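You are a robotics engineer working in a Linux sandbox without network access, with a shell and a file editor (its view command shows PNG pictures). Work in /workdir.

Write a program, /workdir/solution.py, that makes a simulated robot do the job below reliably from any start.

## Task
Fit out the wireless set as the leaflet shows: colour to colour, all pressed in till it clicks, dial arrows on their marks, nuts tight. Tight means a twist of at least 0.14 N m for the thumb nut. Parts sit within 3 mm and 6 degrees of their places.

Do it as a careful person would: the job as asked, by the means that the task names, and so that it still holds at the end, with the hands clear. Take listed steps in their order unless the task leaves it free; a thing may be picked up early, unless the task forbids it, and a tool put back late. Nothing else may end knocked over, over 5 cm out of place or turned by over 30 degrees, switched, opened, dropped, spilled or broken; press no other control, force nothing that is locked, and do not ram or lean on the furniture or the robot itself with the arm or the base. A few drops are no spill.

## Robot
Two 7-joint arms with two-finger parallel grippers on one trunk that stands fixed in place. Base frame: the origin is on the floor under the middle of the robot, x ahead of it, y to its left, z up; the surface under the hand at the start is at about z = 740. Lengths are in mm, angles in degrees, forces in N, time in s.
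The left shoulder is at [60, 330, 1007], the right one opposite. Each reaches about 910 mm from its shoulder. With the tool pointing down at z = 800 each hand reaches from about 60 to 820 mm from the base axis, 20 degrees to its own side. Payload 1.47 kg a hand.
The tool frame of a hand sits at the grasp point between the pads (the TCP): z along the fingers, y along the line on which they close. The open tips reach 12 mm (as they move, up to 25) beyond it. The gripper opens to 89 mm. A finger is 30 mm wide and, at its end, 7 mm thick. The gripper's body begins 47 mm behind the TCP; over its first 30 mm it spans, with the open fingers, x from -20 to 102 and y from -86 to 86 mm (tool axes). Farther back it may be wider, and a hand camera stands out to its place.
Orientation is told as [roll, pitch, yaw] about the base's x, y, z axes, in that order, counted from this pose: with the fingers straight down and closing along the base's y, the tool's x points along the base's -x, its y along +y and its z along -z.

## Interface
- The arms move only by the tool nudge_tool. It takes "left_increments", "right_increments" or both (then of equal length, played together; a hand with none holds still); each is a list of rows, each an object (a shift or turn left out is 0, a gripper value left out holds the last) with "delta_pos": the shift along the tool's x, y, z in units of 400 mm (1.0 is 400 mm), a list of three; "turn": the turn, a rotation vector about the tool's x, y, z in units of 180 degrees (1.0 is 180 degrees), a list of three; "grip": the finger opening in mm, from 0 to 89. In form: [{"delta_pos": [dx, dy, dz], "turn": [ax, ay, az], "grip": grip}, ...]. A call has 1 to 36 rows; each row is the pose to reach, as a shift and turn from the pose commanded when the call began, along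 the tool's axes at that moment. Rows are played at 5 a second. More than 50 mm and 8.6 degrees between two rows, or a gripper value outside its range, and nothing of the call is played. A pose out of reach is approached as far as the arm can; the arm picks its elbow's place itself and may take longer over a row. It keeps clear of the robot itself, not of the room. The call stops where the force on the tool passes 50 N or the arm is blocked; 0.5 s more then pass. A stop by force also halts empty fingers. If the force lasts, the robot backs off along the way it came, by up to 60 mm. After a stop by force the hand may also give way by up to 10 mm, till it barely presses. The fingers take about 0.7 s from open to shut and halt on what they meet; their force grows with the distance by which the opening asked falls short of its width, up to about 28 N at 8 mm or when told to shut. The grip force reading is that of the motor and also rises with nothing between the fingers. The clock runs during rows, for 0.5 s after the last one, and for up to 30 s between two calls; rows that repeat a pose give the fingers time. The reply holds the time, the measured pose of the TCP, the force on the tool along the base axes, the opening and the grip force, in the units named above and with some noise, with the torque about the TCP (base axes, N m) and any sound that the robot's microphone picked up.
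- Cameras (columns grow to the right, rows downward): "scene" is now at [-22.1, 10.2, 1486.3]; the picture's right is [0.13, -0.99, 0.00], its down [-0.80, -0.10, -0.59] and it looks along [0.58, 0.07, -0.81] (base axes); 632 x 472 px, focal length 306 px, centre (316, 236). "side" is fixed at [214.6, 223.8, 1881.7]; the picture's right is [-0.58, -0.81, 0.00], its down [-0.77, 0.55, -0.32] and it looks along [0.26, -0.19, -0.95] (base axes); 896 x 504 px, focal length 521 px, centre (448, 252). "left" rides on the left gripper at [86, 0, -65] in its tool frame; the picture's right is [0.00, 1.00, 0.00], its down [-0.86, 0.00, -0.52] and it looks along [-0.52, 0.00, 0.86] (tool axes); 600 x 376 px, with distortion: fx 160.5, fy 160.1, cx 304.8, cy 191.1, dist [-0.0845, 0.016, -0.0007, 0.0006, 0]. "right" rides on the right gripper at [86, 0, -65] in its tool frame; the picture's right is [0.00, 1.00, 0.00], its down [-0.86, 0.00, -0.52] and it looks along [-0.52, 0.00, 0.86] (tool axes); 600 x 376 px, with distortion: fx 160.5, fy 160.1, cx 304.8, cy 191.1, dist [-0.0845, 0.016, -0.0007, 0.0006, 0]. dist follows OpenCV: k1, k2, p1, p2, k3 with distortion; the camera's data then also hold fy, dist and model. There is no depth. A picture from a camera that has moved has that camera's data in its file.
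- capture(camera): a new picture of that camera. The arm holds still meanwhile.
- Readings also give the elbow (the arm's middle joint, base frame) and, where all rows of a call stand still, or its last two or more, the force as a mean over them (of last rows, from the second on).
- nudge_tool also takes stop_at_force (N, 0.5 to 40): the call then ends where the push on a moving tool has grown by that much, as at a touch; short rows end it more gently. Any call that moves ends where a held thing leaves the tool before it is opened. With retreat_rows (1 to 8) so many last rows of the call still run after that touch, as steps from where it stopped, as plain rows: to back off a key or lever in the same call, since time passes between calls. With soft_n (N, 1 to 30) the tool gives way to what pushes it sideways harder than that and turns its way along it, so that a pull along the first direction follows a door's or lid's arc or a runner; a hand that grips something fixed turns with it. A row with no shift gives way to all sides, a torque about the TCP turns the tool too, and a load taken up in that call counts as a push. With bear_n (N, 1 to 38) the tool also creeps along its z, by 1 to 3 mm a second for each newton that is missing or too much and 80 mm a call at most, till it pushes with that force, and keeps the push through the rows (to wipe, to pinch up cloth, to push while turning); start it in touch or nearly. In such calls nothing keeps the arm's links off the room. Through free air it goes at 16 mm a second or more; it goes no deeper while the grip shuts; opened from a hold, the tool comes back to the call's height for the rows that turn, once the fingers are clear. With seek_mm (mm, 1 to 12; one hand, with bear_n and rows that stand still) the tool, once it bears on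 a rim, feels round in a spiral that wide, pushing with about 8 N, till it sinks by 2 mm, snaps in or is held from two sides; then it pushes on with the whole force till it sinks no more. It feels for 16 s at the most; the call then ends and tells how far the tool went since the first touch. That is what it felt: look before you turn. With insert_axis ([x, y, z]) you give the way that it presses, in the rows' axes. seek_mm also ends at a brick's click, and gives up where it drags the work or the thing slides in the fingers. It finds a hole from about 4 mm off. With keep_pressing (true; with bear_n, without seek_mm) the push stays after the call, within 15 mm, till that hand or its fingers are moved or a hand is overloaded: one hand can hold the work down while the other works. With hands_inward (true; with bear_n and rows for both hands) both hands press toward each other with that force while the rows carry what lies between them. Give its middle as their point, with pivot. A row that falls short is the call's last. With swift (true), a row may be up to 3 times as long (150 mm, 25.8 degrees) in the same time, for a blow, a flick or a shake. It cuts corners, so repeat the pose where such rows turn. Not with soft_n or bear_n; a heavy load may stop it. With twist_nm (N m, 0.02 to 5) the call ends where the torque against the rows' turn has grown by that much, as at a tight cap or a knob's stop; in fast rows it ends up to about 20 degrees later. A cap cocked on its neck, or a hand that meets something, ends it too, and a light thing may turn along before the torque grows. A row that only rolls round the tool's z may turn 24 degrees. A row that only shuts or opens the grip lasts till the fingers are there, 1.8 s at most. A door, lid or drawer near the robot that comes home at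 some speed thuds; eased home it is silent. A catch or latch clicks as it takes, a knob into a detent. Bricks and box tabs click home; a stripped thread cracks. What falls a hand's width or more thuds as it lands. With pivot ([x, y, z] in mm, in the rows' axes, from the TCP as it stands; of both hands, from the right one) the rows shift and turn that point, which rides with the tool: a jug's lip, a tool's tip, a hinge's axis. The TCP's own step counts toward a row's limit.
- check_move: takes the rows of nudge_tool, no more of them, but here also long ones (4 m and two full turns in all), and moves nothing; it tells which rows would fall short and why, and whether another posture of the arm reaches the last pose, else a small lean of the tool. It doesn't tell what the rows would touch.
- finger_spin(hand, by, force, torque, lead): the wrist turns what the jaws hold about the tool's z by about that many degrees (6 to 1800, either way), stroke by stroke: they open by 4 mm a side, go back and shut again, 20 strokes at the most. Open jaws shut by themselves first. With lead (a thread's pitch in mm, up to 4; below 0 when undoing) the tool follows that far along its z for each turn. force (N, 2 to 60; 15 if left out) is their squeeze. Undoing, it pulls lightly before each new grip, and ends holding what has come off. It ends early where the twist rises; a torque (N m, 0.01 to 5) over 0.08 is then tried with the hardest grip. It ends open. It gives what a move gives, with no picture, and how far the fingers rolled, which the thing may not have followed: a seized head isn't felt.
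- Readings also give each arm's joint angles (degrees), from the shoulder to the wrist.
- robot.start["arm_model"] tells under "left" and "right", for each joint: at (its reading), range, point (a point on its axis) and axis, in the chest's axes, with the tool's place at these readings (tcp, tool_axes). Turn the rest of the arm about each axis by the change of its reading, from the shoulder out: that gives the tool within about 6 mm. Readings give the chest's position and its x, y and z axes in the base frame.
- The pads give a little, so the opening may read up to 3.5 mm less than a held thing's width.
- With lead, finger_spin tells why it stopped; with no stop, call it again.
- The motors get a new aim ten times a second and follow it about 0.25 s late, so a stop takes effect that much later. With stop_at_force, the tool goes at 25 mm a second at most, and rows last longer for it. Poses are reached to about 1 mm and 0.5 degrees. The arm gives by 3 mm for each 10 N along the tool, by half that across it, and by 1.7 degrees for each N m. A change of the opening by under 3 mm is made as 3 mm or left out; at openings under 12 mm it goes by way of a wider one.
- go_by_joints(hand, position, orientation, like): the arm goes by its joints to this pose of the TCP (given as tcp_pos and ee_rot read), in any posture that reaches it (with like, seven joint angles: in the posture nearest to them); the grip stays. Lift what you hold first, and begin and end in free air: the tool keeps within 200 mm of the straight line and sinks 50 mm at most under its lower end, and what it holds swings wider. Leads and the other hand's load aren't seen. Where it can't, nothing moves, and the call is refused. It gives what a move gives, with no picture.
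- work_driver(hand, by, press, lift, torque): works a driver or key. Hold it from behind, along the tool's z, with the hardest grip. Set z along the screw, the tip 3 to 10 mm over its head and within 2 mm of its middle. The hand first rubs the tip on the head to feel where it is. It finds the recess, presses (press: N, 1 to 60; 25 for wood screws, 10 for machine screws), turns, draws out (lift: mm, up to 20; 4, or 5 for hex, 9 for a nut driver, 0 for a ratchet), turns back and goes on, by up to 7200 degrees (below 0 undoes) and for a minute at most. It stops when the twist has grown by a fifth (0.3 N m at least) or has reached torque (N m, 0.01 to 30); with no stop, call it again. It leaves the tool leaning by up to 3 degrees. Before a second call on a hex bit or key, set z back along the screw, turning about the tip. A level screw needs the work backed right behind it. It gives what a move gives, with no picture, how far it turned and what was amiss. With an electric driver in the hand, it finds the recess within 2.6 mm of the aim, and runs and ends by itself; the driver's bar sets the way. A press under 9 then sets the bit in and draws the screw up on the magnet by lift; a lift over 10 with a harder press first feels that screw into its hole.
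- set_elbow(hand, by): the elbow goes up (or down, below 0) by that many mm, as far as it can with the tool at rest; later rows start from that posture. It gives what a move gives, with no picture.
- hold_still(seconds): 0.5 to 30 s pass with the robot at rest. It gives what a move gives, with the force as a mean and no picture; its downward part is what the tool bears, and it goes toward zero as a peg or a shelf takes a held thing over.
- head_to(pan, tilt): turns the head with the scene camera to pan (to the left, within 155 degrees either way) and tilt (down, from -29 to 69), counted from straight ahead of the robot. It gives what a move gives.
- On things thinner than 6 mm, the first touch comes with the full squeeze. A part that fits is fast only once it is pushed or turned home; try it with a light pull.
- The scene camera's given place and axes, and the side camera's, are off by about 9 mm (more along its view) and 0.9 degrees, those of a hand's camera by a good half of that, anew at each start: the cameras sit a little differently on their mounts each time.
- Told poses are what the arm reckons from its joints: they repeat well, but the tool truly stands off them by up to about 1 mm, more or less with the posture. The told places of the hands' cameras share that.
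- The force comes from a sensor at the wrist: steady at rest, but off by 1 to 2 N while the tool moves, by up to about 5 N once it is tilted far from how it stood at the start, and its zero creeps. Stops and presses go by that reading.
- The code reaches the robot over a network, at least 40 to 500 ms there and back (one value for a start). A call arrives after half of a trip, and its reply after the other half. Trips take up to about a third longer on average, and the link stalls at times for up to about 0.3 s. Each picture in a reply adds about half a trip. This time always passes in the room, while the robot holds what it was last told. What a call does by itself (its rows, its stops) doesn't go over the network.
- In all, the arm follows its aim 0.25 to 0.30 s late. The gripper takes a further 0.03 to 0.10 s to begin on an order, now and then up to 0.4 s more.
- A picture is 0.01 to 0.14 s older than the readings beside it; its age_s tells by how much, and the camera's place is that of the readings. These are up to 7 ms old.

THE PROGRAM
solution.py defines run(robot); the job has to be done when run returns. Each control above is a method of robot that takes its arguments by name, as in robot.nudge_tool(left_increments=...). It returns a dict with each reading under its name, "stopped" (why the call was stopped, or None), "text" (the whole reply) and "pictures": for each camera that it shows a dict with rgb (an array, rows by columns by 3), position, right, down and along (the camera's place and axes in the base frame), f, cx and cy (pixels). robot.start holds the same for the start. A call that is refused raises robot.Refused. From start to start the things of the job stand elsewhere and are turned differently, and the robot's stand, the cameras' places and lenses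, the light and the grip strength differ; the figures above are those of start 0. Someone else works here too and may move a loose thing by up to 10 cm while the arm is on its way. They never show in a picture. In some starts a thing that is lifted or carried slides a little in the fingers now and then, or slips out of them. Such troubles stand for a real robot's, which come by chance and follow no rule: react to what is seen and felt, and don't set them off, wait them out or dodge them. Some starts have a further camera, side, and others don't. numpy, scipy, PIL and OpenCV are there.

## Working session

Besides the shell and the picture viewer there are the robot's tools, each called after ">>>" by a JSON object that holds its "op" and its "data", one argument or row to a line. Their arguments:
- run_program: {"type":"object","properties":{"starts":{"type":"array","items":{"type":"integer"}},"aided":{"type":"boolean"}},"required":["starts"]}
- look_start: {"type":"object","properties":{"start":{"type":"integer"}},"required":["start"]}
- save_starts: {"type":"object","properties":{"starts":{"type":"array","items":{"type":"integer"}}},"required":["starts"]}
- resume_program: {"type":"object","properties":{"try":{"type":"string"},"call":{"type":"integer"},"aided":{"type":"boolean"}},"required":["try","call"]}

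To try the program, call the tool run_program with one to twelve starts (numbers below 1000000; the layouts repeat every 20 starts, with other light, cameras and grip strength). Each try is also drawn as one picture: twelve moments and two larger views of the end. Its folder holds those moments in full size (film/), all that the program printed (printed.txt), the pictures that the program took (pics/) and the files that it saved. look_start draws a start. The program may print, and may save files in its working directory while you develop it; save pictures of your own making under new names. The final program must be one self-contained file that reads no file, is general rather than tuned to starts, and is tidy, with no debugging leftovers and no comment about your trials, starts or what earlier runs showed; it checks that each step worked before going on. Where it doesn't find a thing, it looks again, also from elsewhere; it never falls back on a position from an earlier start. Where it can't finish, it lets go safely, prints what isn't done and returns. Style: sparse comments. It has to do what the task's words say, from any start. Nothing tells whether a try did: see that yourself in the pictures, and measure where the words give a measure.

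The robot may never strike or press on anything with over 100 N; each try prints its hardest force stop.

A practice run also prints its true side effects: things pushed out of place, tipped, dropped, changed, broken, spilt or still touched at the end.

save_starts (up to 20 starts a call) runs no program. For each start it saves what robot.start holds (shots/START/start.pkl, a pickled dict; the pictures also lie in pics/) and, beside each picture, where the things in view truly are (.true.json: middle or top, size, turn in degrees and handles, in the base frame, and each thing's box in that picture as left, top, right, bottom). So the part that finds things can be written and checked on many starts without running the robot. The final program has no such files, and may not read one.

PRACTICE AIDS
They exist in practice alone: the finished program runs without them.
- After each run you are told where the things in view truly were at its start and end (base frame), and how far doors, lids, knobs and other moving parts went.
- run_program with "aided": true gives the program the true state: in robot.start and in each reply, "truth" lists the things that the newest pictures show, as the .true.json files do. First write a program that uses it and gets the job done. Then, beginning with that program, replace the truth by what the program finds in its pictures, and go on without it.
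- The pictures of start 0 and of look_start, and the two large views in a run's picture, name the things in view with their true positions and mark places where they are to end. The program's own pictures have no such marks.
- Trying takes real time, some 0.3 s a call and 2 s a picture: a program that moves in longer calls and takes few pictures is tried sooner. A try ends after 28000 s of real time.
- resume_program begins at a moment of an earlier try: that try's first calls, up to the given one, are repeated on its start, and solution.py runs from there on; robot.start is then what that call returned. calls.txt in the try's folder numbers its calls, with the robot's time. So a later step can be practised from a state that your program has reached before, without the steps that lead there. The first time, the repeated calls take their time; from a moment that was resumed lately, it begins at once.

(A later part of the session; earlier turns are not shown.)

```bash
cd /workdir && cat src/m_look.py
```

```text
# ---------------------------------------------------------------- looking

PARKED, MOST_SWEEPS = (330, 440, 1130), 15


def eye_pose(eye, yaw, down):
    """The tool pose that brings its camera to this place, looking along the yaw and so many degrees down."""
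    rot = spin(Z, yaw) @ spin(Y, np.subtract(down, 58.8)) @ TOOL_DOWN
    return pose(rot, eye - turned(rot, CAMERA[:3, 3]))


def way_out(arm, tool, width, world, length=45.0):
    """The freest straight way out of this pose for the fingers, as a shift."""
    angles = np.arange(-90, 91, 10)
    ways = spin(Y, angles) @ -Z @ tool[:3, :3].T
    frames = shifted(tool, ways[:, None] * (length * np.linspace(0.15, 1, 9) ** 2)[:, None])
    gaps = np.minimum(clearance(frames, finger_spheres(width), world), clearance(frames, BODY, world))
    merit = np.minimum(gaps, 4).min(axis=1) + np.minimum(gaps, 20).mean(axis=1) / 5 + ways[:, 2] - np.abs(angles) / 150
    return length * ways[np.argmax(merit - np.minimum(arm.reach(frames[:, -1], Solids())[0], 50) / 10)]


def stiff(shift, turn, rot=np.eye(3)):
    """A stiffness for refine, from how far a pose may be off along and about the axes of rot."""
    axes = np.kron(np.eye(2), rot)
    return axes @ np.diag(4 / np.square(np.r_[np.broadcast_to(shift, 3), np.broadcast_to(turn, 3)])) @ axes.T


def corrected(view, seen, true):
    """The view, moved so that what it showed at one frame lies at the other."""
    view = copy(view)
    view.told = true @ inverse(seen) @ view.told
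    return view


def unseen_side(views, place):
    """The slanting direction from the place that lies farthest from all the views."""
    ways = unit(circle(24) + 0.7 * Z)
    return ways[np.max([ways @ unit(view.eye - place) for view in views] or [ways[:, 0]], axis=0).argmin()]


def key_spin(kind, frame, views, cover, turns):
    """For each turn, how plainly the views show the pale stripe of a valve's key there."""
    stripe = (spin(Z, np.add.outer(turns, (-22, -3, 3, 22))) @ (13 * X))[:, :, None] + np.outer(np.arange(-33, -22, 2.0), Z)
    total, weight = np.zeros(len(turns)), 0.3
    for view in views:
        seen = shifted(frame, refine(kind.shape, frame[None], [view], (2, 1.5, 1), cover, stiff(1.0, 0.2))[0, :3, 3] - frame[:3, 3])
        points, eye = carry(seen, stripe.reshape(-1, 3)).reshape(stripe.shape), carry(inverse(seen), [view.eye])[0]
        light = view.tones(view.project(points))[0]
        ridge = light[:, 1:3].mean(axis=1) - light[:, ::3].max(axis=1)
        shown = view.shows(points, cover + kind.shape.solids.grown(-1).moved(seen)).all(axis=1)
        trust = shown * np.clip(3 * spin(Z, turns) @ X @ unit(eye * (1, 1, 0)) - 1.7, 0, 1)[:, None] * (130 / np.linalg.norm(eye)) ** 2
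        total, weight = total + (trust * np.clip(ridge, 0, 2)).mean(axis=1), weight + trust.mean(axis=1)
    return total / weight


def arrow_spin(kind, frame, views, cover, turns):
    """For each turn, how well the views' pictures of a dial's top match its arrow."""
    arrow = cv2.fillPoly(np.zeros((233, 233), np.uint8), [np.int32(np.multiply(ARROW, 8) + 116)], 1)
    arrow = cv2.GaussianBlur(arrow.astype(np.float32), (0, 0), 6)[::4, ::4]
    face, total, weight = level_grid(pose(), 14.5, 14.5, 11, 0.5), np.zeros(len(turns)), 0.05
    within = (np.linalg.norm(face[..., :2], axis=-1) < 14.5).astype(np.float32)
    for view in views:
        facing = dot(unit(view.eye - frame[:3, 3]), frame[:3, 2])
        if facing > 0.35 and view.shows(carry(frame, face[within > 0][::20]), cover).mean() > 0.85:
            plans = (view.sample(view.project(level_grid(frame @ pose(spin(Z, turn)), 17.5, 17.5, 11, 0.5))).mean(axis=-1) for turn in turns)
            trust = (facing * 150 / np.linalg.norm(view.eye - frame[:3, 3])) ** 2
            total += trust * np.nan_to_num([cv2.matchTemplate(plan, arrow, cv2.TM_CCOEFF_NORMED, mask=within).max() for plan in plans], posinf=0)
            weight += trust
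    return np.maximum(total / weight, 0) ** 2 * 0.6


def best_spin(kind, frame, views, cover, span=180):
    """The frame spun about its axis to where the arrow or key shows, and how plainly it shows."""
    turns = np.arange(-span, span, 1.0)
    scores = (key_spin if kind.sort == "valve" else arrow_spin)(kind, frame, views, cover, turns)
    return frame @ pose(spin(Z, turns[ndimage.gaussian_filter1d(scores, 2, mode="wrap").argmax()])), scores.max()


class Lookout:
    """Keeps track of where things are, and moves the arms among them."""

    def __init__(self, robot):
        state = dict(robot.start, clicks=0)
        self.arms = [Arm(robot, hand, state) for hand in HANDS]
        self.arms[0].other, self.arms[1].other = self.arms[::-1]
        self.parts = [Part(seat.kind) for seat in leaflet()]
        self.room, self.planner, self.ghosts, self.sweeps = None, None, [], 0

    def loose(self):
        return [part for part in self.parts if not part.seat]

    def world(self, arm):
        things = self.planner.world() if self.planner else box((200, 1500), (-1500, 1500), (0, 1010))
        return things + arm.other.solids()

    def cover(self, part):
        """What may hide the part from a camera."""
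        return self.planner.world(part).grown(-0.7).near(part.frame[:3, 3], 200)

    def go(self, arm, tool, then=None, stages=9):
        """Travel to the tool pose, in a posture that also suits the pose that is to follow."""
        world = self.world(arm)
        first, (q,) = arm.reach((tool if then is None else then)[None], world, arm.q, 2.5)
        second, (q,) = arm.reach(tool[None], world, q, 1.25, 6.0)
        if np.isinf(first + second):
            raise Trouble("out of reach")
        arm.travel(q, tool, world, self.room.inside if arm.load else None, stages)

    def park(self, arm):
        tools = pose(spin(Z, np.arange(0, 360, 30)) @ TOOL_DOWN, np.multiply(PARKED, (1, arm.side, 1)))
        for _ in range(3):
            with suppress(Trouble):
                if np.linalg.norm((arm.tool - tools[0])[:3, 3]) > 20:
                    self.go(arm, tools[arm.reach(tools, Solids(), arm.q, cling=3.0)[0].argmin()])
                return
            arm.nudge(shifted(arm.aim, way_out(arm, arm.tool, arm.width, self.world(arm), 60)), stop_at_force=6, step=5)
        raise Trouble(f"the {arm.hand} arm is hemmed in")

    def use(self, arm):
        """Have the other arm keep out of this one's way."""
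        if not arm.other.load:
            self.park(arm.other)

    def peek(self, arm, tool, room=0.0):
        """A picture from this pose, raised till the hand has so much room; none if the arm can't get there."""
        with suppress(Trouble):
            if arm.load:
                return []
            self.use(arm)
            if arm.width < 85:
                arm.grip(89)
            tools = shifted(tool, np.outer(np.arange(0, 150, 5), Z))
            self.go(arm, tools[np.argmax(clearance(tools, arm.spheres(), self.planner.world()) > room)], stages=3)
            return [arm.capture()]
        return []

    def overview(self):
        """Views from high above, and the case's frame as they show it."""
        views = []
        for x, apart, yaw, down in ((314, 330, 0, 59), (560, 340, 180, 79), (480, 250, 180, 85), (640, 420, 180, 70)):
            for arm in self.arms:
                with suppress(Trouble):
                    self.go(arm, eye_pose([x, 70 + arm.side * apart, 1160], yaw, down))
                    views.append(arm.capture())
            if len(views) >= 4:
                cases, likeness = spot_case(views)
                if likeness > 0.24 - 0.01 * len(views):
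                    return views, cases[0]
        raise Trouble("the set was not found")

    def view_panel(self, case):
        views = []
        for arm in self.arms:
            for yaw, down in ((-100, 60), (-140, 85), (180, 50), (130, 85), (90, 75)):
                eye = case[:3, 3] + (-20, 80 * arm.side, PANEL) - 195 * spin(Z, arm.side * yaw) @ spin(Y, down) @ X
                views += self.peek(arm, eye_pose(np.minimum(eye, (self.room.far - 45, 1e4, 1e4)), arm.side * yaw, down), 38)
        return views

    def tune_cameras(self, case):
        """Calibrate the hands' cameras on the panel; gives the case's frame."""
        views, guesses, cameras = [], [case], [arm.camera for arm in self.arms]
        for _ in range(2):
            views += self.view_panel(guesses[0])
            with suppress(Trouble):
                guesses = [spot_case(views)[0][0], case]
                case = tune(views, guesses, cameras)
                for camera in cameras:
                    balance(views, case, camera)
                return case
        raise Trouble("the panel was not recognised")

    def survey(self):
        """Find the set and the parts; look closer at what is doubtful, and again for what is missing."""
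        views, case = self.overview()
        room = self.room = Room(case)
        room.extras = box((0, 1500), (-1500, 1500), (0, 865))
        self.planner = Planner(room, self.arms, self.parts)
        room.case = self.tune_cameras(case)
        room.trays = np.array([find_tray(views, room.case, end) for end in (-1, 1)])
        low = self.sweep()
        room.measure(views + low)
        room.measure_back(views + low, Solids())
        self.find(self.parts, low)
        room.measure_back(views + low, union(part.solids for part in self.parts))
        for tries in range(3):
            for part in self.parts:
                if part.frame is not None and part.score < part.kind.sure * (1.15 if tries == 0 and "cream" in part.kind.name else 0.95):
                    with suppress(Trouble):
                        self.inspect(part)
            if tries == 2 or all(part.frame is not None for part in self.parts):
                break
            self.review()
        found = [part for part in self.parts if part.frame is not None]
        room.measure_back(views + low, union(part.solids for part in found))
        room.holders = union(HOLDERS[part.kind.name].moved(levelled(part.kind, part.frame)) for part in found
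                             if part.kind.name in HOLDERS and room.level(part.frame[:3, 3]) == TRAY)

    def sweep(self):
        """Low views all over the table, from other places each time."""
        (_, right, _), (far, left, _) = self.room.spread()
        ahead, aside, down = ((0, 0, 74), (-40, 70, 88), (20, -60, 58))[self.sweeps % 3]
        self.sweeps += 1
        xs, ys = far + ahead - np.array([50, 150, 250, 350]), np.linspace(left + 30, right - 30, 6) + aside
        lanes = [(self.arms[0], ys[2::-1]), (self.arms[1], ys[3:])]
        return [view for arm, own in lanes for lane, y in enumerate(own) for x in xs[::(-1) ** lane]
                for view in self.peek(arm, eye_pose([x, y, 898 + down], 180, down), 10)]

    def find(self, parts, views, near=None, ghosts=()):
        """Look for these parts in the views, all over the table or about a place, but not where the ghosts are."""
        room = self.room
        low, high = np.array([room.near, room.right, 0]), np.array([room.far + 70, room.left, PANEL + 1 if self.sweeps > 1 else TRAY + 1])
        if near is not None:
            low, high = np.maximum(low, near - 170), np.r_[np.minimum(high, near + 170)[:2], PANEL + 1]
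        for part in parts:
            part.frame = None
        if parts and views and np.all(high - low > 40):
            find_parts(parts, [part for part in self.parts if part not in parts] + list(ghosts), views, room, low, high)

    def look(self, place, size, count, without=(), wanted=(), downs=(35, 52, 70), distances=(90, 125, 170)):
        """Pictures of a place from several sides, the first ones from about the wanted directions."""
        yaw, down, distance, aside, lower = np.array(list(itertools.product(range(0, 360, 30), downs, distances, (-35, 0, 35), (0, 15, 30)))).T
        rays, arms = spin(Z, yaw) @ spin(Y, down) @ X, [arm for arm in self.arms if not arm.load]
        eyes = place - rays * (distance + size)[:, None]
        tools, spheres = eye_pose(eyes, yaw + aside, down + lower), np.r_[finger_spheres(89)[np.r_[0:8, 34:46]], BODY, BETWEEN_FINGERS]
        points, holder = place + np.r_[circle(5) * 0.6, [0.4 * Z]] * size, union(arm.solids() for arm in self.arms if arm.load)
        cover = self.planner.world(*without).grown(-0.7) + union(gripper_solids(arm.width).moved(arm.tool) for arm in self.arms if arm.load)
        cost = distance / 40 + np.abs(aside) / 50 + (lower > 15) / 3 + 8 * cover.near(place, 200).hide(*np.broadcast_arrays(points, eyes[:, None])).mean(axis=1)
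        tips = carry(tools, spheres[:8, :3])
        cost[(clearance(tools, spheres, self.planner.world() + holder.grown(25) + TRUNK) < 15) | np.any(tips[..., 2] < self.room.level(tips) + 40, axis=1)] = np.inf
        views, wanted = [], list(wanted)
        for _ in range(count + 4):
            total = cost + (angle_between(-rays, wanted[len(views)]) / 12 if len(views) < len(wanted) else 0)
            best = np.argsort(total)[:200]
            costs = np.array([arm.reach(tools[best], self.room.walls() + holder.grown(30), arm.q)[0] + total[best]
                              + 2 * (bool(views) and arm.camera is not views[-1].camera) for arm in arms])
            if np.isinf(costs.min()):
                break
            pick = best[costs.min(axis=0).argmin()]
            new = self.peek(arms[costs.min(axis=1).argmin()], tools[pick])
            cost += (9 if new else 2) * np.maximum(1 - angle_between(rays, rays[pick]) / 100, 0) ** 2
            cost[pick], views = np.inf, views + new
            if len(views) == count:
                break
        return views

    def size_up(self, part, views):
        """Fit the part afresh near where it was taken to be; gives whether it is there."""
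        kind, place = part.kind, part.frame[:3, 3]
        cover, ground = self.cover(part), self.planner.ground(part).near(place, 90)
        if part.socketed or not views:
            return part.socketed
        fits = [polish(kind, part.frame[None], views, cover, ground)]
        if kind.sort == "coil":
            fits.append(polish(kind, fits[0][0] @ pose(spin(X, np.arange(20, 360, 20))), views, cover, ground))
        if fits[0][1] < kind.sure or kind.sort in ("nut", "knob", "dial", "plug"):
            patch = kind.patches[0]
            fits.append(fit_at(kind, patch, carry(fits[0][0], patch.anchors).mean(axis=0), views, cover, ground))
        frame, part.score = max(fits, key=lambda fit: fit[1])
        part.score *= self.room.belief(frame[:3, 3])
        there = part.score > kind.sure * max(0.6, 0.8 - 0.05 * part.troubles)
        if there:
            part.frame = frame
        return there

    def inspect(self, part):
        """Make sure of the poses of the part and its neighbours from close by; gives the views."""
        kind, place, axis = part.kind, part.frame[:3, 3], part.frame[:3, 2]
        ends = [axis + 0.6 * Z, 0.6 * Z - axis] if kind.name == "knob" and abs(axis[2]) < 0.6 else []
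        views = self.look(place, kind.size, 3, without=[part], wanted=ends)
        there = self.size_up(part, views)
        if 0.5 * kind.sure < part.score < 0.9 * kind.sure:
            views += self.look(place, kind.size, 2, without=[part], wanted=[unseen_side(views, place)])
            there = self.size_up(part, views)
        if not there:
            ghost = Part(kind, part.frame)
            self.seek_near(part, place)
            if part.frame is None or part.score < 0.8 * kind.sure or np.linalg.norm(part.frame[:3, 3] - place) > 4:
                self.ghosts.append(ghost)
                raise Trouble(f"the {kind.name} was not where it had been seen")
        for other in self.loose():
            if other is not part and other.solids.distance(place) < kind.size + 35 and not self.size_up(other, views):
                frame = other.frame
                self.find([other], views, place)
                other.frame = other.frame if other.frame is not None and other.score > other.kind.sure else frame
        return views

    def find_key(self, part, views):
        """Spin the part's frame to its arrow or key; gives whether that was seen."""
        valve, hinted = part.kind.sort == "valve", False
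        if part.frame[2, 2] < (0.97 if valve else 0.3):
            return False
        place, enough = part.frame[:3, 3] - 25 * valve * Z, 0.7 if valve else 0.3
        for _ in range(5):
            frame, plainness = best_spin(part.kind, part.frame, views, self.cover(part))
            if plainness > enough:
                part.frame = frame
                return True
            hinted = valve and plainness > 0.08 and not hinted
            enough = 0.3 if hinted else enough
            side = frame[:3, 0] + 0.7 * Z if hinted else unseen_side(views, place)
            views += self.look(place, 15 if valve else part.kind.size, 1, without=[part], wanted=[side])
        return False

    def seek_near(self, part, place):
        place = place * (1, 1, 0) + (self.room.level(place) + 15) * Z
        self.find([part], self.look(place, 70, 4, downs=(55, 75), distances=(130, 160)), place)

    def follow_case(self, views):
        """The case's frame as these views show it; as it was, if they don't."""
        case, plain = self.room.case, 40 + 30 * len(views)
        cover = union(part.solids for part in self.parts).grown(1).moved(inverse(case))
        seen, agreeing = calibrate(views, case, (), (5, 3, 2), cover)
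        if agreeing.sum() < 1.5 * plain:
            fits = [calibrate(views, guess, (), (14, 10, 7, 5, 3, 2), cover) for guess in [case] + spot_case(views, case)[0]]
            elsewhere, more = max(fits, key=lambda fit: fit[1].sum())
            if more.sum() > max(plain, 1.5 * agreeing.sum()):
                return elsewhere
        return seen if agreeing.sum() > max(plain - 35, len(agreeing) / 2) else case

    def move_case(self, case):
        for part in self.parts:
            if part.seat or part.socketed:
                part.frame = case @ inverse(self.room.case) @ part.frame
        self.room.case = case

    def track_case(self):
        views = self.look(self.room.case[:3, 3] + PANEL * Z, 0, 3, downs=(55, 75), distances=(230, 260))
        self.move_case(self.follow_case(views))

    def review(self):
        """Sweep the table again: follow the case, check the loose parts and look for the missing ones."""
        views = self.sweep()
        self.move_case(self.follow_case(best_views(views, self.room.case[:3, 3] + PANEL * Z, Solids(), 6)))
        lost = [part for part in self.loose() if part.frame is None or not self.size_up(part, best_views(views, part.frame[:3, 3], self.cover(part), 6))]
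        self.find(lost, views, ghosts=self.ghosts)
        self.ghosts = []

    def locate(self, kind):
        """The loose part of this kind that was seen best; sweeps the table for it if need be."""
        for tries in range(4):
            seen = [part for part in self.loose() if part.kind is kind and part.frame is not None]
            if seen:
                return max(seen, key=lambda part: part.score - part.troubles / 10)
            if tries < 3 and self.sweeps < MOST_SWEEPS:
                self.review()
        return None
```

```bash
cd /workdir && cat src/j_arm.py src/l_plan.py
```

```text
# ---------------------------------------------------------------- the arms

CAMERA = pose(np.array([[0, 1, 0], [-0.8551, 0, -0.5184], [-0.5184, 0, 0.8551]]).T, [86, 0, -65])
BODY = np.array([(x, y, -63, 17) for x in (-6, 6) for y in (-33, 0, 33)]
                + [(0, -20, -105, 33), (0, 20, -105, 33), (0, 0, -145, 46), (0, 0, -200, 47), (0, 0, -255, 50), (92, 0, -74, 19), (62, 0, -105, 18)], float)
BETWEEN_FINGERS = np.array([(0, y, 3, 9) for y in (-24, 0, 24)], float)
LIMB = np.array([np.eye(7)[a] * (1 - share) + np.eye(7)[b] * share
                 for a, b, share in ((4, 3, 0), (4, 3, 0.25), (4, 3, 0.5), (4, 3, 0.75), (4, 3, 1), (2, 0, 0.1), (2, 0, 0.5))])
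LIMB_RADII = np.array([70, 62, 62, 62, 68, 62, 62.0])
TRUNK = post(75, 700, 1070, 60, 330) + post(75, 700, 1070, 60, -330) + post(60, 700, 1560, -30, 0) + box((-300, 160), (-700, 700), (0, 745))


def finger_spheres(width):
    """Centres and radii of spheres that fill both fingers; the first eight are the tips' corners."""
    finger = [(x, y, 0, 0) for x in (-15, 15) for y in (0, 7)] + [(x, 3.5, 3.5, 3.5) for x in (-11.5, -4, 4, 11.5)]
    finger += [(x, 4.5, back, 4.5) for x in (-10.5, 0, 10.5) for back in (12, 22, 33)]
    finger += [(x, 8.5, back, 8.5) for x in (-5, 5) for back in (48, 61)] + [(0, 19, 62, 10), (0, 31, 72, 11)]
    return np.array([(x, side * (width / 2 + y), tip_reach(width) - back, r) for x, y, back, r in finger for side in (-1, 1)])


FINGERS = np.array([finger_spheres(width) for width in range(90)])


def clearance(frames, spheres, world):
    return np.min(world.distance(carry(frames, spheres[..., :3])) - spheres[..., 3], axis=-1)


def balls(centres, radii):
    return Solids(pose(pos=centres), np.outer(radii, (0.95, 0.95, 0.9)), np.ones(len(radii)))


class Arm:
    def __init__(self, robot, hand, state):
        self.robot, self.hand, self.state, self.camera = robot, hand, state, Camera()
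        self.kin = Kinematics(robot.start["arm_model"][hand], pose(np.array(state["chest axes"]).T, state["chest position"]))
        self.side = np.sign(self.kin.shoulder[1])
        self.aim, self.stopped, self.trail = self.tool, None, [self.q] * 8
        self.load, self.hold, self.grasp, self.other = None, None, None, None

    @property
    def tool(self):
        return pose(from_angles(self.state[f"{self.hand}_ee_rot"]), self.state[f"{self.hand}_tcp_pos"])

    @property
    def q(self):
        return np.array(self.state[f"{self.hand}_joint angles"], float)

    @property
    def width(self):
        return self.state[f"{self.hand}_grip_width"]

    @property
    def force(self):
        return np.array(self.state[f"{self.hand}_contact_force"])

    @property
    def clicks(self):
        return self.state["clicks"]

    def call(self, control, **arguments):
        try:
            reply = getattr(self.robot, control)(**arguments)
        except self.robot.Refused as refusal:
            raise Trouble(f"{control} was refused: {refusal}") from None
        self.state.update({key: value for key, value in reply.items() if key.startswith(HANDS)})
        self.listen(reply)
        self.stopped = reply["stopped"]
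        if self.load:
            self.load.frame = self.tool @ self.hold

    def listen(self, reply):
        self.state["clicks"] += any(line.startswith("heard") and ("snap" in line or "click" in line) for line in reply["text"].splitlines())

    def capture(self):
        reply = self.robot.capture(camera=self.hand)
        self.listen(reply)
        return View(self.camera, reply["pictures"][self.hand], self.tool, self.width)

    def rows(self, targets, grip=None, step=30.0):
        """Rows that lead from the commanded pose through the targets."""
        frames = [self.aim]
        for target in targets:
            start, way = frames[-1], untwist(inverse(frames[-1]) @ target)
            count = int(max(1, np.ceil(np.linalg.norm(way[:3]) / step), np.ceil(np.linalg.norm(way[3:]) / min(8, step))))
            frames += [between(start, target, (k + 1) / count) for k in range(count)]
        if len(frames) > 37:
            return self.rows(targets, grip, step * 1.1)
        ways = [untwist(inverse(self.aim) @ frame) for frame in frames[1:]]
        extra = {} if grip is None else {"grip": float(np.clip(grip, 0, 89))}
        return [{"delta_pos": (way[:3] / 400).tolist(), "turn": (way[3:] / 180).tolist(), **extra} for way in ways]

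    def arrive(self, target):
        miss = untwist(inverse(target) @ self.tool)
        there = not self.stopped and np.linalg.norm(miss[:3]) < 1.6 and np.linalg.norm(miss[3:]) < 1
        self.aim = target if there else self.tool
        return there

    def nudge(self, *targets, grip=None, step=30.0, **options):
        """Move in straight lines; gives whether the tool got there."""
        self.call("nudge_tool", **{f"{self.hand}_increments": self.rows(targets, grip, step)}, **options)
        return self.arrive(targets[-1])

    def move(self, *targets, grip=None, step=10.0):
        """Move through free air, and make up for a miss."""
        if not (self.nudge(*targets, grip=grip, step=step) or self.stopped):
            self.nudge(targets[-1], step=step)
        if self.stopped:
            raise Trouble(f"the {self.hand} hand was stopped: {self.stopped}")

    def bear(self, force, seek):
        """Feel downward for a hole and push into it."""
        down = (-self.aim[2, :3]).tolist()
        self.call("nudge_tool", **{f"{self.hand}_increments": self.rows([self.aim] * 3)}, bear_n=force, seek_mm=seek, insert_axis=down)
        self.aim = self.tool

    def touch(self, depth, force=4):
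        """Go down slowly, by so much at most, till something is felt."""
        self.nudge(shifted(self.aim, -depth * Z), stop_at_force=force, step=1.3)

    def push(self, force, depth=12.0):
        """Press down in steps till it clicks, steering against the arm's sideways give; gives how far the tool sank."""
        start, zero, clicks = self.tool, self.force, self.clicks
        target = shifted(self.aim, -5 * Z)
        for _ in range(14):
            self.nudge(target, target, step=2.5)
            self.aim = self.tool if self.stopped else target
            load, sunk = self.force - zero, start[2, 3] - self.tool[2, 3]
            here = shifted(start, -sunk * Z)
            if self.stopped or self.clicks > clicks or load[2] > force - 1.5 or sunk > depth:
                break
            lead = untwist(inverse(self.tool) @ shifted(target, 0.3 * load * (1, 1, 0)))
            target = here @ twist(lead * min(load[2] + 8, force) / load[2]) if load[2] > 4 else shifted(target, -4 * Z)
        stopped = self.stopped
        self.nudge(here, step=5)
        self.stopped = self.stopped or stopped
        return sunk

    def grip(self, width):
        self.call("nudge_tool", **{f"{self.hand}_increments": [{"grip": float(np.clip(width, 0, 89))}]})

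    def spheres(self):
        load = [] if self.load is None else [np.pad(carry(self.hold, self.load.kind.shape.skin[::5, :3]), ((0, 0), (0, 1)), constant_values=3)]
        return np.concatenate([finger_spheres(self.width)[np.r_[0:8, 34:46]], BODY] + load)

    def solids(self):
        limb = balls(LIMB @ self.kin.forward(self.q)[1], LIMB_RADII)
        hand = (gripper_solids(self.width) + balls(BODY[6:, :3], BODY[6:, 3])).moved(self.tool)
        return limb + hand + (self.load.solids if self.load else Solids())

    def limb_clearance(self, places, world):
        return np.min((world + TRUNK).distance(LIMB[:5] @ places) - LIMB_RADII[:5], axis=-1)

    def reach(self, tools, world, near=None, step=10.0, cling=1.0, spare=4.0):
        """For each tool pose the cost of its best posture (infinite without one), and that posture."""
        costs, best = np.full(len(tools), np.inf), np.zeros((len(tools), 7))
        index, q, slack = self.kin.postures(tools, step) if len(tools) else ([], None, None)
        if not len(index):
            return costs, best
        places, room = self.kin.forward(q)[1], np.minimum(q - self.kin.low, self.kin.high - q)
        cost = (np.sum((np.maximum(25 - room, 0) / 12) ** 2, axis=1) + (np.maximum(30 - slack, 0) / 16) ** 2 + (np.maximum(slack - 390, 0) / 45) ** 2
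                + (np.maximum(20 - np.abs(q[:, 5]), 0) / 12) ** 2 + (np.maximum(1300 - places[:, 3, 2], 0) / 170) ** 2
                + (np.maximum(8 - np.abs(q[:, 1]), 0) / 8) ** 2 + (q[:, 2] / 80) ** 2 + np.abs(q[:, 4]) / 200)
        if near is not None:
            cost += cling * (np.max(np.abs(q - near), axis=1) / 100 + np.sum(np.abs(q - near)[:, :6], axis=1) / 300)
        order = np.lexsort((cost, index))
        order = order[(np.arange(len(order)) - np.searchsorted(index[order], index[order]) < 6) & (slack[order] > spare) & (room[order].min(axis=1) > 6)]
        order = order[self.limb_clearance(places[order], world[(world.halves.max(axis=1) > 50) | (world.frames[:, 2, 3] > 920)]) > 8][::-1]
        costs[index[order]], best[index[order]] = cost[order], q[order]
        return costs, best

    def room_at(self, q, world):
        """The tool's places in these postures, and how far the arm keeps from things and from itself."""
        tools, places = self.kin.forward(q)
        spheres = self.spheres()
        points = carry(tools, spheres[:, :3])
        own = np.linalg.norm(points[:, :, None] - (LIMB[3:] @ places)[:, None], axis=-1) - LIMB_RADII[3:]
        hand = np.minimum((world + TRUNK).distance(points), own.min(axis=-1) + 20) - spheres[:, 3]
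        return tools[:, :3, 3], np.minimum(hand.min(axis=-1), self.limb_clearance(places, world))

    def way_cost(self, a, b, world, bounds):
        """What it costs to turn the joints evenly from a to b: more for passing near things, infinite for coming too near."""
        turn = np.abs(b - a).max()
        points, gap = self.room_at(np.linspace(a, b, int(turn / 4) + 3), world)
        gone = np.linspace(0, 1, len(gap)) * (np.linalg.norm(points[-1] - points[0]) + turn)
        need, wish = (np.minimum(most, np.minimum(gap[0] + rate * gone, gap[-1] + rate * gone[::-1]) - 3) for most, rate in ((16, 0.1), (45, 0.25)))
        outside = 0 if bounds is None else np.sum(~bounds(points) & (np.minimum(gone, gone[::-1]) > 70))
        return turn + 40 + np.maximum(wish - gap, 0).sum() + 30 * outside if np.all(gap >= need) else np.inf

    def stations(self, start, goal, world, spare):
        """Postures by which a way may pass: above its ends, high over the table, where the arm came by, and so many at random."""
        dice, found = np.random.default_rng(spare), []
        for q, tool in zip((start, goal), self.kin.forward([start, goal])[0]):
            inward = unit((np.array([480, self.side * 100, 0]) - tool[:3, 3]) * (1, 1, 0))
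            lifts = shifted(tool, np.array([(up * Z + aside * inward) for up in (0, 50, 110, 190, 280) for aside in (0, 60, 140)])[1:])
            found += [self.reach(lifts, world, q, 4.0, 3.0)]
        high = pose(spin(Z, np.arange(0, 360, 45))[:, None] @ TOOL_DOWN, [(430, self.side * y, 1080) for y in (0, 180, 360)])
        found += [self.reach(high.reshape(-1, 4, 4), world, (start + goal) / 2)]
        anywhere = np.linspace(start, goal, spare) + dice.normal(0, 25, (spare, 7))
        anywhere = anywhere[(self.kin.margin(anywhere) > 8) & np.all(self.kin.forward(anywhere)[0][:, (0, 2), 3] > (230, 900), axis=1)]
        postures = np.concatenate([q[np.isfinite(cost)] for cost, q in found] + [anywhere, self.trail[-8:]])
        points, gap = self.room_at(postures, world)
        return postures[(gap > np.where(np.arange(len(gap))[::-1] < 8, 12, 20)) & (points[:, 2] < 1250)]

    def find_way(self, goal, world, bounds):
        """The postures along the cheapest clear way to the goal; a stretch is checked only once a way needs it."""
        start = self.q
        if self.way_cost(start, goal, world, bounds) < np.abs(goal - start).max() + 80:
            return [goal]
        for spare in (0, 400):
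            nodes = [start, goal, *self.stations(start, goal, world, spare)]
            costs, known = np.abs(np.array(nodes)[:, None] - nodes).max(axis=-1) + 40, set()
            while len(known) < 200 + spare:
                before, way = dijkstra(costs, indices=1, return_predecessors=True)[1], [0]
                while way[-1] not in (1, -9999):
                    way.append(before[way[-1]])
                if way[-1] != 1:
                    break
                unknown = [pair for pair in zip(way, way[1:]) if pair not in known]
                if not unknown:
                    return [nodes[k] for k in way[1:]]
                for a, b in sorted(unknown, key=min):
                    costs[a, b] = costs[b, a] = self.way_cost(nodes[a], nodes[b], world, bounds)
                    known.add((a, b))
                    if np.isinf(costs[a, b]):
                        break
        raise Trouble("no clear way")

    def astray(self, q):
        """Whether the arm is far from this posture; the first and third joints may stand in for each other."""
        off = self.q - q
        return np.abs(np.r_[off[[1, 3, 4, 5, 6]], off[0] + off[2], off[0] / 3]).max() > 15

    def swing(self, q, tool):
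        """Go by the joints, in stages short enough to keep near straight lines."""
        path, turn = self.kin.forward(np.linspace(self.q, q, 11))[0], np.abs(q - self.q).max()
        points = path[:, :3, 3]
        bulge = np.linalg.norm(points - np.linspace(points[0], points[-1], 11), axis=1).max()
        if bulge < 140 and points[:, 2].min() > points[[0, -1], 2].min() - 30:
            with suppress(Trouble):
                self.call("go_by_joints", hand=self.hand, position=tool[:3, 3].tolist(), orientation=to_angles(tool[:3, :3]), like=q.tolist())
                return self.arrive(tool)
        if turn < 30:
            before, after = self.room_at(np.array([self.q, q]), self.other.solids())[1]
            if after < min(before, 70):
                raise Trouble("the arms would come too close")
            return self.nudge(*path[2:-1:2], tool, step=20, stop_at_force=8)
        half = (self.q + q) / 2
        self.swing(half, path[5])
        if not (self.stopped or self.astray(half)):
            self.swing(q, tool)

    def travel(self, q, tool, world, bounds, stages):
        """Follow a clear way of at most so many stages to the tool pose, planning anew where the arm strays from it."""
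        for _ in range(3):
            way = self.find_way(q, world, bounds)
            if len(way) > stages:
                raise Trouble("the way is too winding")
            for via in way:
                self.trail.append(self.q)
                force, target = self.force, tool if via is q else self.kin.forward(via)[0]
                self.swing(via, target)
                if np.linalg.norm(self.force - force) > 8 and np.linalg.norm((self.tool - target)[:3, 3]) > 3 and not self.stopped:
                    self.nudge(shifted(self.aim, 20 * unit(self.force - force)), step=5)
                    self.stopped = "it met something"
                if self.stopped:
                    raise Trouble(f"the {self.hand} arm was stopped: {self.stopped}")
                if self.astray(via):
                    break
            if np.abs(untwist(inverse(tool) @ self.tool)).max() < 5:
                return
        raise Trouble(f"the {self.hand} arm did not get there")


# ---------------------------------------------------------------- planning

@dataclass(eq=False)
class Seat:
    """Where a part belongs, in the case's frame; how far above that it enters, and below what height it is surely in."""
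    kind: Kind
    frame: np.ndarray
    entry: float
    snug: float
    done: bool = False

    @property
    def snaps(self):
        return self.kind.name not in ("link", "nut")


def leaflet():
    upright = np.eye(3)
    steps = [("link", np.mean(STUDS, axis=0), 829.5, 17, 5, upright)]
    steps += [("nut", stud, 839.2, 12, 9, upright) for stud in STUDS]
    steps += [("cartridge", CLIPS, 828, 15, 6, spin(Y, 90))]
    steps += [("knob", shaft, 832, 13, 8, upright) for shaft in KNOB_SHAFTS]
    steps += [("dial", shaft, 832, 13, 8, upright) for shaft in DIAL_SHAFTS]
    steps += [(f"{paint} plug", place, 839.2, 11, 6.5, upright) for paint, *place in PLUG_SOCKETS]
    steps += [(f"{paint} coil", place, 844.5 + COIL_RADII[paint], 12, 7, upright) for paint, *place in COIL_SOCKETS]
    steps += [(f"{paint} valve", place, 867, 17, 6.5, spin(Z, -90)) for paint, *place in VALVE_SOCKETS]
    return [Seat(KINDS[name], pose(rot, [*place, z]), entry, snug) for name, place, z, entry, snug, rot in steps]


@dataclass
class Grip:
    arm: Arm
    frame: np.ndarray
    width: float
    askew: bool = False


@dataclass
class Move:
    """A part's way from where it lies to a seat or a resting place, by one grip or by two with a change of hands."""
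    cost: float = np.inf
    grips: tuple = ()
    target: np.ndarray = None
    seat: Seat = None


def like_misses(part, tools):
    """The extra cost of tool poses that are turned like those in which the part was missed."""
    return sum(3 * np.exp(-(angle_between(tools[..., :3, 2], tool[:3, 2]) ** 2 + wrap(angle_between(tools[..., :3, 1], tool[:3, 1]), 180) ** 2) / 30 ** 2)
               for tool in part.missed)


class Planner:
    def __init__(self, room, arms, parts):
        self.room, self.arms, self.parts, self.dice = room, arms, parts, np.random.default_rng(0)

    def ground(self, *without):
        held = [arm.load for arm in self.arms]
        return self.room.ground() + union(part.solids for part in self.parts if part not in (*without, *held))

    def world(self, *without):
        return self.ground(*without) + self.room.fittings() + self.room.walls()

    def takings(self, part, *without):
        """The costs of the grasps where the part lies."""
        start, grasps = levelled(part.kind, part.frame), part.kind.grasps
        return grasps.judge(start, self.world(part, *without), self.arms) + like_misses(part, (start @ grasps.copies)[:, None] @ grasps.frames)

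    def snatch(self, part):
        """The cost and grip by which to get a part out of a tight place; the fingers may stand askew and turn it as they shut."""
        world, hull = self.world(part).near(part.frame[:3, 3], 700), carry(part.frame, part.kind.shape.hull)
        axis, best = part.frame[:3, 2 if part.kind.round else 0], (np.inf, None)
        for turn, width, (points, length), _ in grips_of(part.kind.name):
            if not np.allclose(turn, np.eye(3)):
                continue
            spine, tip = carry(part.frame, points), tip_reach(width)
            spread = np.array([180, 60, 35, 1, 14, 8])
            tries = self.dice.uniform(-1, 1, (4000, 6)) * spread + (0, 0, 0, 0, 0, 8)
            for share in (0.2, 0.15, 0.1, 0.06, 0.04, 0.02, 0.01):
                yaw, lean, roll, along, aside, depth = tries.T
                rots = spin(Z, yaw) @ spin(Y, lean) @ spin(X, roll) @ TOOL_DOWN
                anchors = spine.mean(axis=0) + np.outer(along, spine[-1] - spine[0]) / 2
                tools = pose(rots, anchors - turned(rots, np.c_[aside, 0 * aside, tip - depth]))
                x, y, z = np.moveaxis(carry(inverse(tools), hull), -1, 0)
                y = y * (np.abs(x) < 17) * (z < tip + 1)
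                tools, widths = shifted(tools, rots[:, :, 1] * (y.max(axis=1) + y.min(axis=1))[:, None] / 2), np.ptp(y, axis=1)
                x, _, z = np.moveaxis(carry(inverse(tools), spine), -1, 0)
                fingers = np.concatenate([FINGERS[round(width) + 0 * widths.astype(int), :8], FINGERS[np.minimum(widths + 6, 89).astype(int)]], axis=1)
                cost = (pad_cost(x, tip - z, length)[1] + (np.degrees(np.arcsin(np.abs(rots[:, :, 1] @ axis))) / 35) ** 2 + np.maximum(widths - 82, 0) * 50
                        + grip_risk(tools, fingers, world, part.frame[:3, 3]) + like_misses(part, tools) + (roll / 30) ** 2 + (lean / 60) ** 2)
                order = np.argsort(cost)[:400]
                costs = cost[order] + [np.minimum(arm.reach(shifted(tools[order], 25 * Z), world, spare=6)[0], 80) for arm in self.arms]
                arm, pick = np.divmod(costs.argmin(), len(order))
                if costs.min() < min(best[0], 14):
                    best = costs.min(), Grip(self.arms[arm], inverse(part.frame) @ tools[order[pick]], widths[order[pick]], True)
                tries = np.repeat(tries[order[np.argsort(costs.min(axis=0))[:50]]], 24, axis=0)
                tries += self.dice.normal(0, share, tries.shape) * np.minimum(spread, 90) * self.dice.uniform(0, 2, (len(tries), 1))
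        return best

    def join(self, part, taking, giving, target, keyed):
        """The best move, given the costs of the grasps where the part lies and at the target."""
        grasps, spare = part.kind.grasps, inverse(part.frame) @ levelled(part.kind, part.frame)
        free = giving if keyed else np.broadcast_to(giving.min(axis=1, keepdims=True), giving.shape)
        total = taking + free
        arm, index = np.divmod(total.argmin(), total[0].size)
        cost, holds = total.min(), [(arm, index)]
        for first, second in ((0, 1), (1, 0)):
            if taking[first].min() + free[second].min() + 4.5 < cost:
                pair, take, give = grasps.hand_over(taking[first], free[second], self.dice)
                if pair + 3 < cost:
                    cost, holds = pair + 3, [(first, take), (second, give)]
        if np.isinf(cost):
            return Move()
        arm, (copy, k) = holds[-1][0], np.divmod(holds[-1][1], len(grasps.frames))
        if not keyed:
            target = target @ grasps.copies[giving[arm, :, k].argmin()] @ inverse(grasps.copies[copy])
        grips = [Grip(self.arms[arm], spare @ grasps.frame(index), grasps.width[index % len(grasps.frames)]) for arm, index in holds]
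        return Move(cost, grips, target @ inverse(spare))

    def resting_places(self, part, tilt, toward, world, count=5):
        """Poses in open places on the table, the trays or the panel, the handiest first."""
        room, shape = self.room, part.kind.shape
        points = shape.hull @ spin(Y, tilt).T
        radius, height = np.linalg.norm(points[:, :2], axis=1).max(), -points[:, 2].min()
        spots = level_grid(pose(pos=[(room.near + room.far) / 2, (room.left + room.right) / 2, 0]),
                           (room.far - room.near) / 2, (room.left - room.right) / 2, 0, 15).reshape(-1, 3)
        spots[:, 2] = room.level(spots)
        rims = spots[:, None] + circle(8) * (radius + 12)
        spots = spots[np.all((room.level(rims) == spots[:, 2:]) & room.inside(rims, 20), axis=1)]
        distances = world.distances(spots + 10 * Z)
        rise = world.frames[:, 2, 3] + dot(np.abs(world.frames[:, 2, :3]), world.halves) - spots[:, 2:]
        space, elbow_room = (np.where(rise > least, distances, 1e3).min(axis=1) - radius for least in (2, 60))
        cost = np.linalg.norm(spots - toward, axis=1) / 250 - np.minimum(space, 50) / 25 - np.minimum(elbow_room, 130) / 50
        cost += 1.0 * (spots[:, 2] > TRAY) + 0.5 * (spots[:, 2] < TRAY) + np.where(room.inside(spots, 70), 0, 1)
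        chosen = []
        for spot in spots[space > 8][np.argsort(cost[space > 8])]:
            if len(chosen) < count and all(np.linalg.norm(spot - other) > 110 for other in chosen):
                chosen.append(spot)
        yaws = (0,) if tilt % 180 == 0 and part.kind.round else (0, 180, 90, 270)
        return [pose(spin(Z, yaw) @ spin(Y, tilt), spot + height * Z) for spot in chosen for yaw in yaws]

    def route(self, part, seat, ready=True):
        """The next move that brings the part toward its seat; one that is not ready has to be stood up first."""
        kind, grasps, world = part.kind, part.kind.grasps, self.world(part)
        start, taking = levelled(kind, part.frame), self.takings(part)
        if np.isinf(taking.min()):
            return Move()
        keyed = kind.keyed and ready
        home = self.room.case @ seat.frame @ (inverse(part.frame) @ start if keyed else pose())
        lever = np.linalg.norm((grasps.centre @ seat.frame[:3, :3].T)[:, :2], axis=1) / 15 + 7 * (kind.sort == "coil") * (grasps.width > 40)
        homes = [home, home @ REVERSE][:1 + (kind.name == "cartridge")]
        givings = [grasps.judge(frame, world, self.arms, {"nut": 1, "valve": 31}.get(kind.sort, 65), 38) + lever for frame in homes]
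        best = min((self.join(part, taking, giving, frame, keyed) for frame, giving in zip(homes, givings) if ready), key=lambda move: move.cost, default=Move())
        best.seat, onward = seat, np.min(givings, axis=(0, 2))
        for rest in self.resting_places(part, kind.rests[0], (start + home)[:3, 3] / 2, world) if best.cost > 8 else ():
            there = grasps.judge(rest, world, self.arms)
            rest_of_way = np.min(there.min(axis=1) + onward) + 1
            if np.isinf(rest_of_way) and np.isinf(best.cost):
                rest_of_way = there.min() + 30
            if taking.min() + there.min() + rest_of_way < best.cost:
                move = self.join(part, taking, there, rest, False)
                move.cost += rest_of_way
                best = min(best, move, key=lambda move: move.cost)
            if best.cost < taking.min() + onward.min() + 9:
                break
        return best

    def put_aside(self, part, away_from):
        """A move that lays the part down in the open, much as it lies now."""
        kind, world = part.kind, self.world(part)
        start = levelled(kind, part.frame)
        taking, best = self.takings(part), Move()
        tilt = kind.rests[(spin(Y, np.array(kind.rests))[:, 2] @ start[2, :3]).argmax()]
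        tilts = dict.fromkeys([kind.rests[0]] if kind.sort == "coil" or tilt == 46 else [kind.rests[0], tilt])
        for tilt in tilts if np.isfinite(taking.min()) else ():
            for rest in self.resting_places(part, tilt, start[:3, 3], world + post(90, TABLE, PANEL, *away_from[:2]), 3):
                best = min(best, self.join(part, taking, kind.grasps.judge(rest, world, self.arms), rest, False), key=lambda move: move.cost)
                if best.cost < taking.min() + 6:
                    return best
        return best

    def in_the_way(self, part):
        """Loose neighbours without which the part could be taken much more safely, the worst first."""
        def best(*without):
            return self.takings(part, *without).min()

        near = [other for other in self.parts if other is not part and not other.seat and other.solids.distance(part.frame[:3, 3]) < 90]
        if near and np.isinf(best(*near)):
            near = [other for other in near if other.solids.distance(part.frame[:3, 3]) < 35]
        elif not near or best(*near) + 4 >= best():
            return []
        return sorted(near, key=lambda other: (best(other), other.solids.distance(part.frame[:3, 3])))
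```

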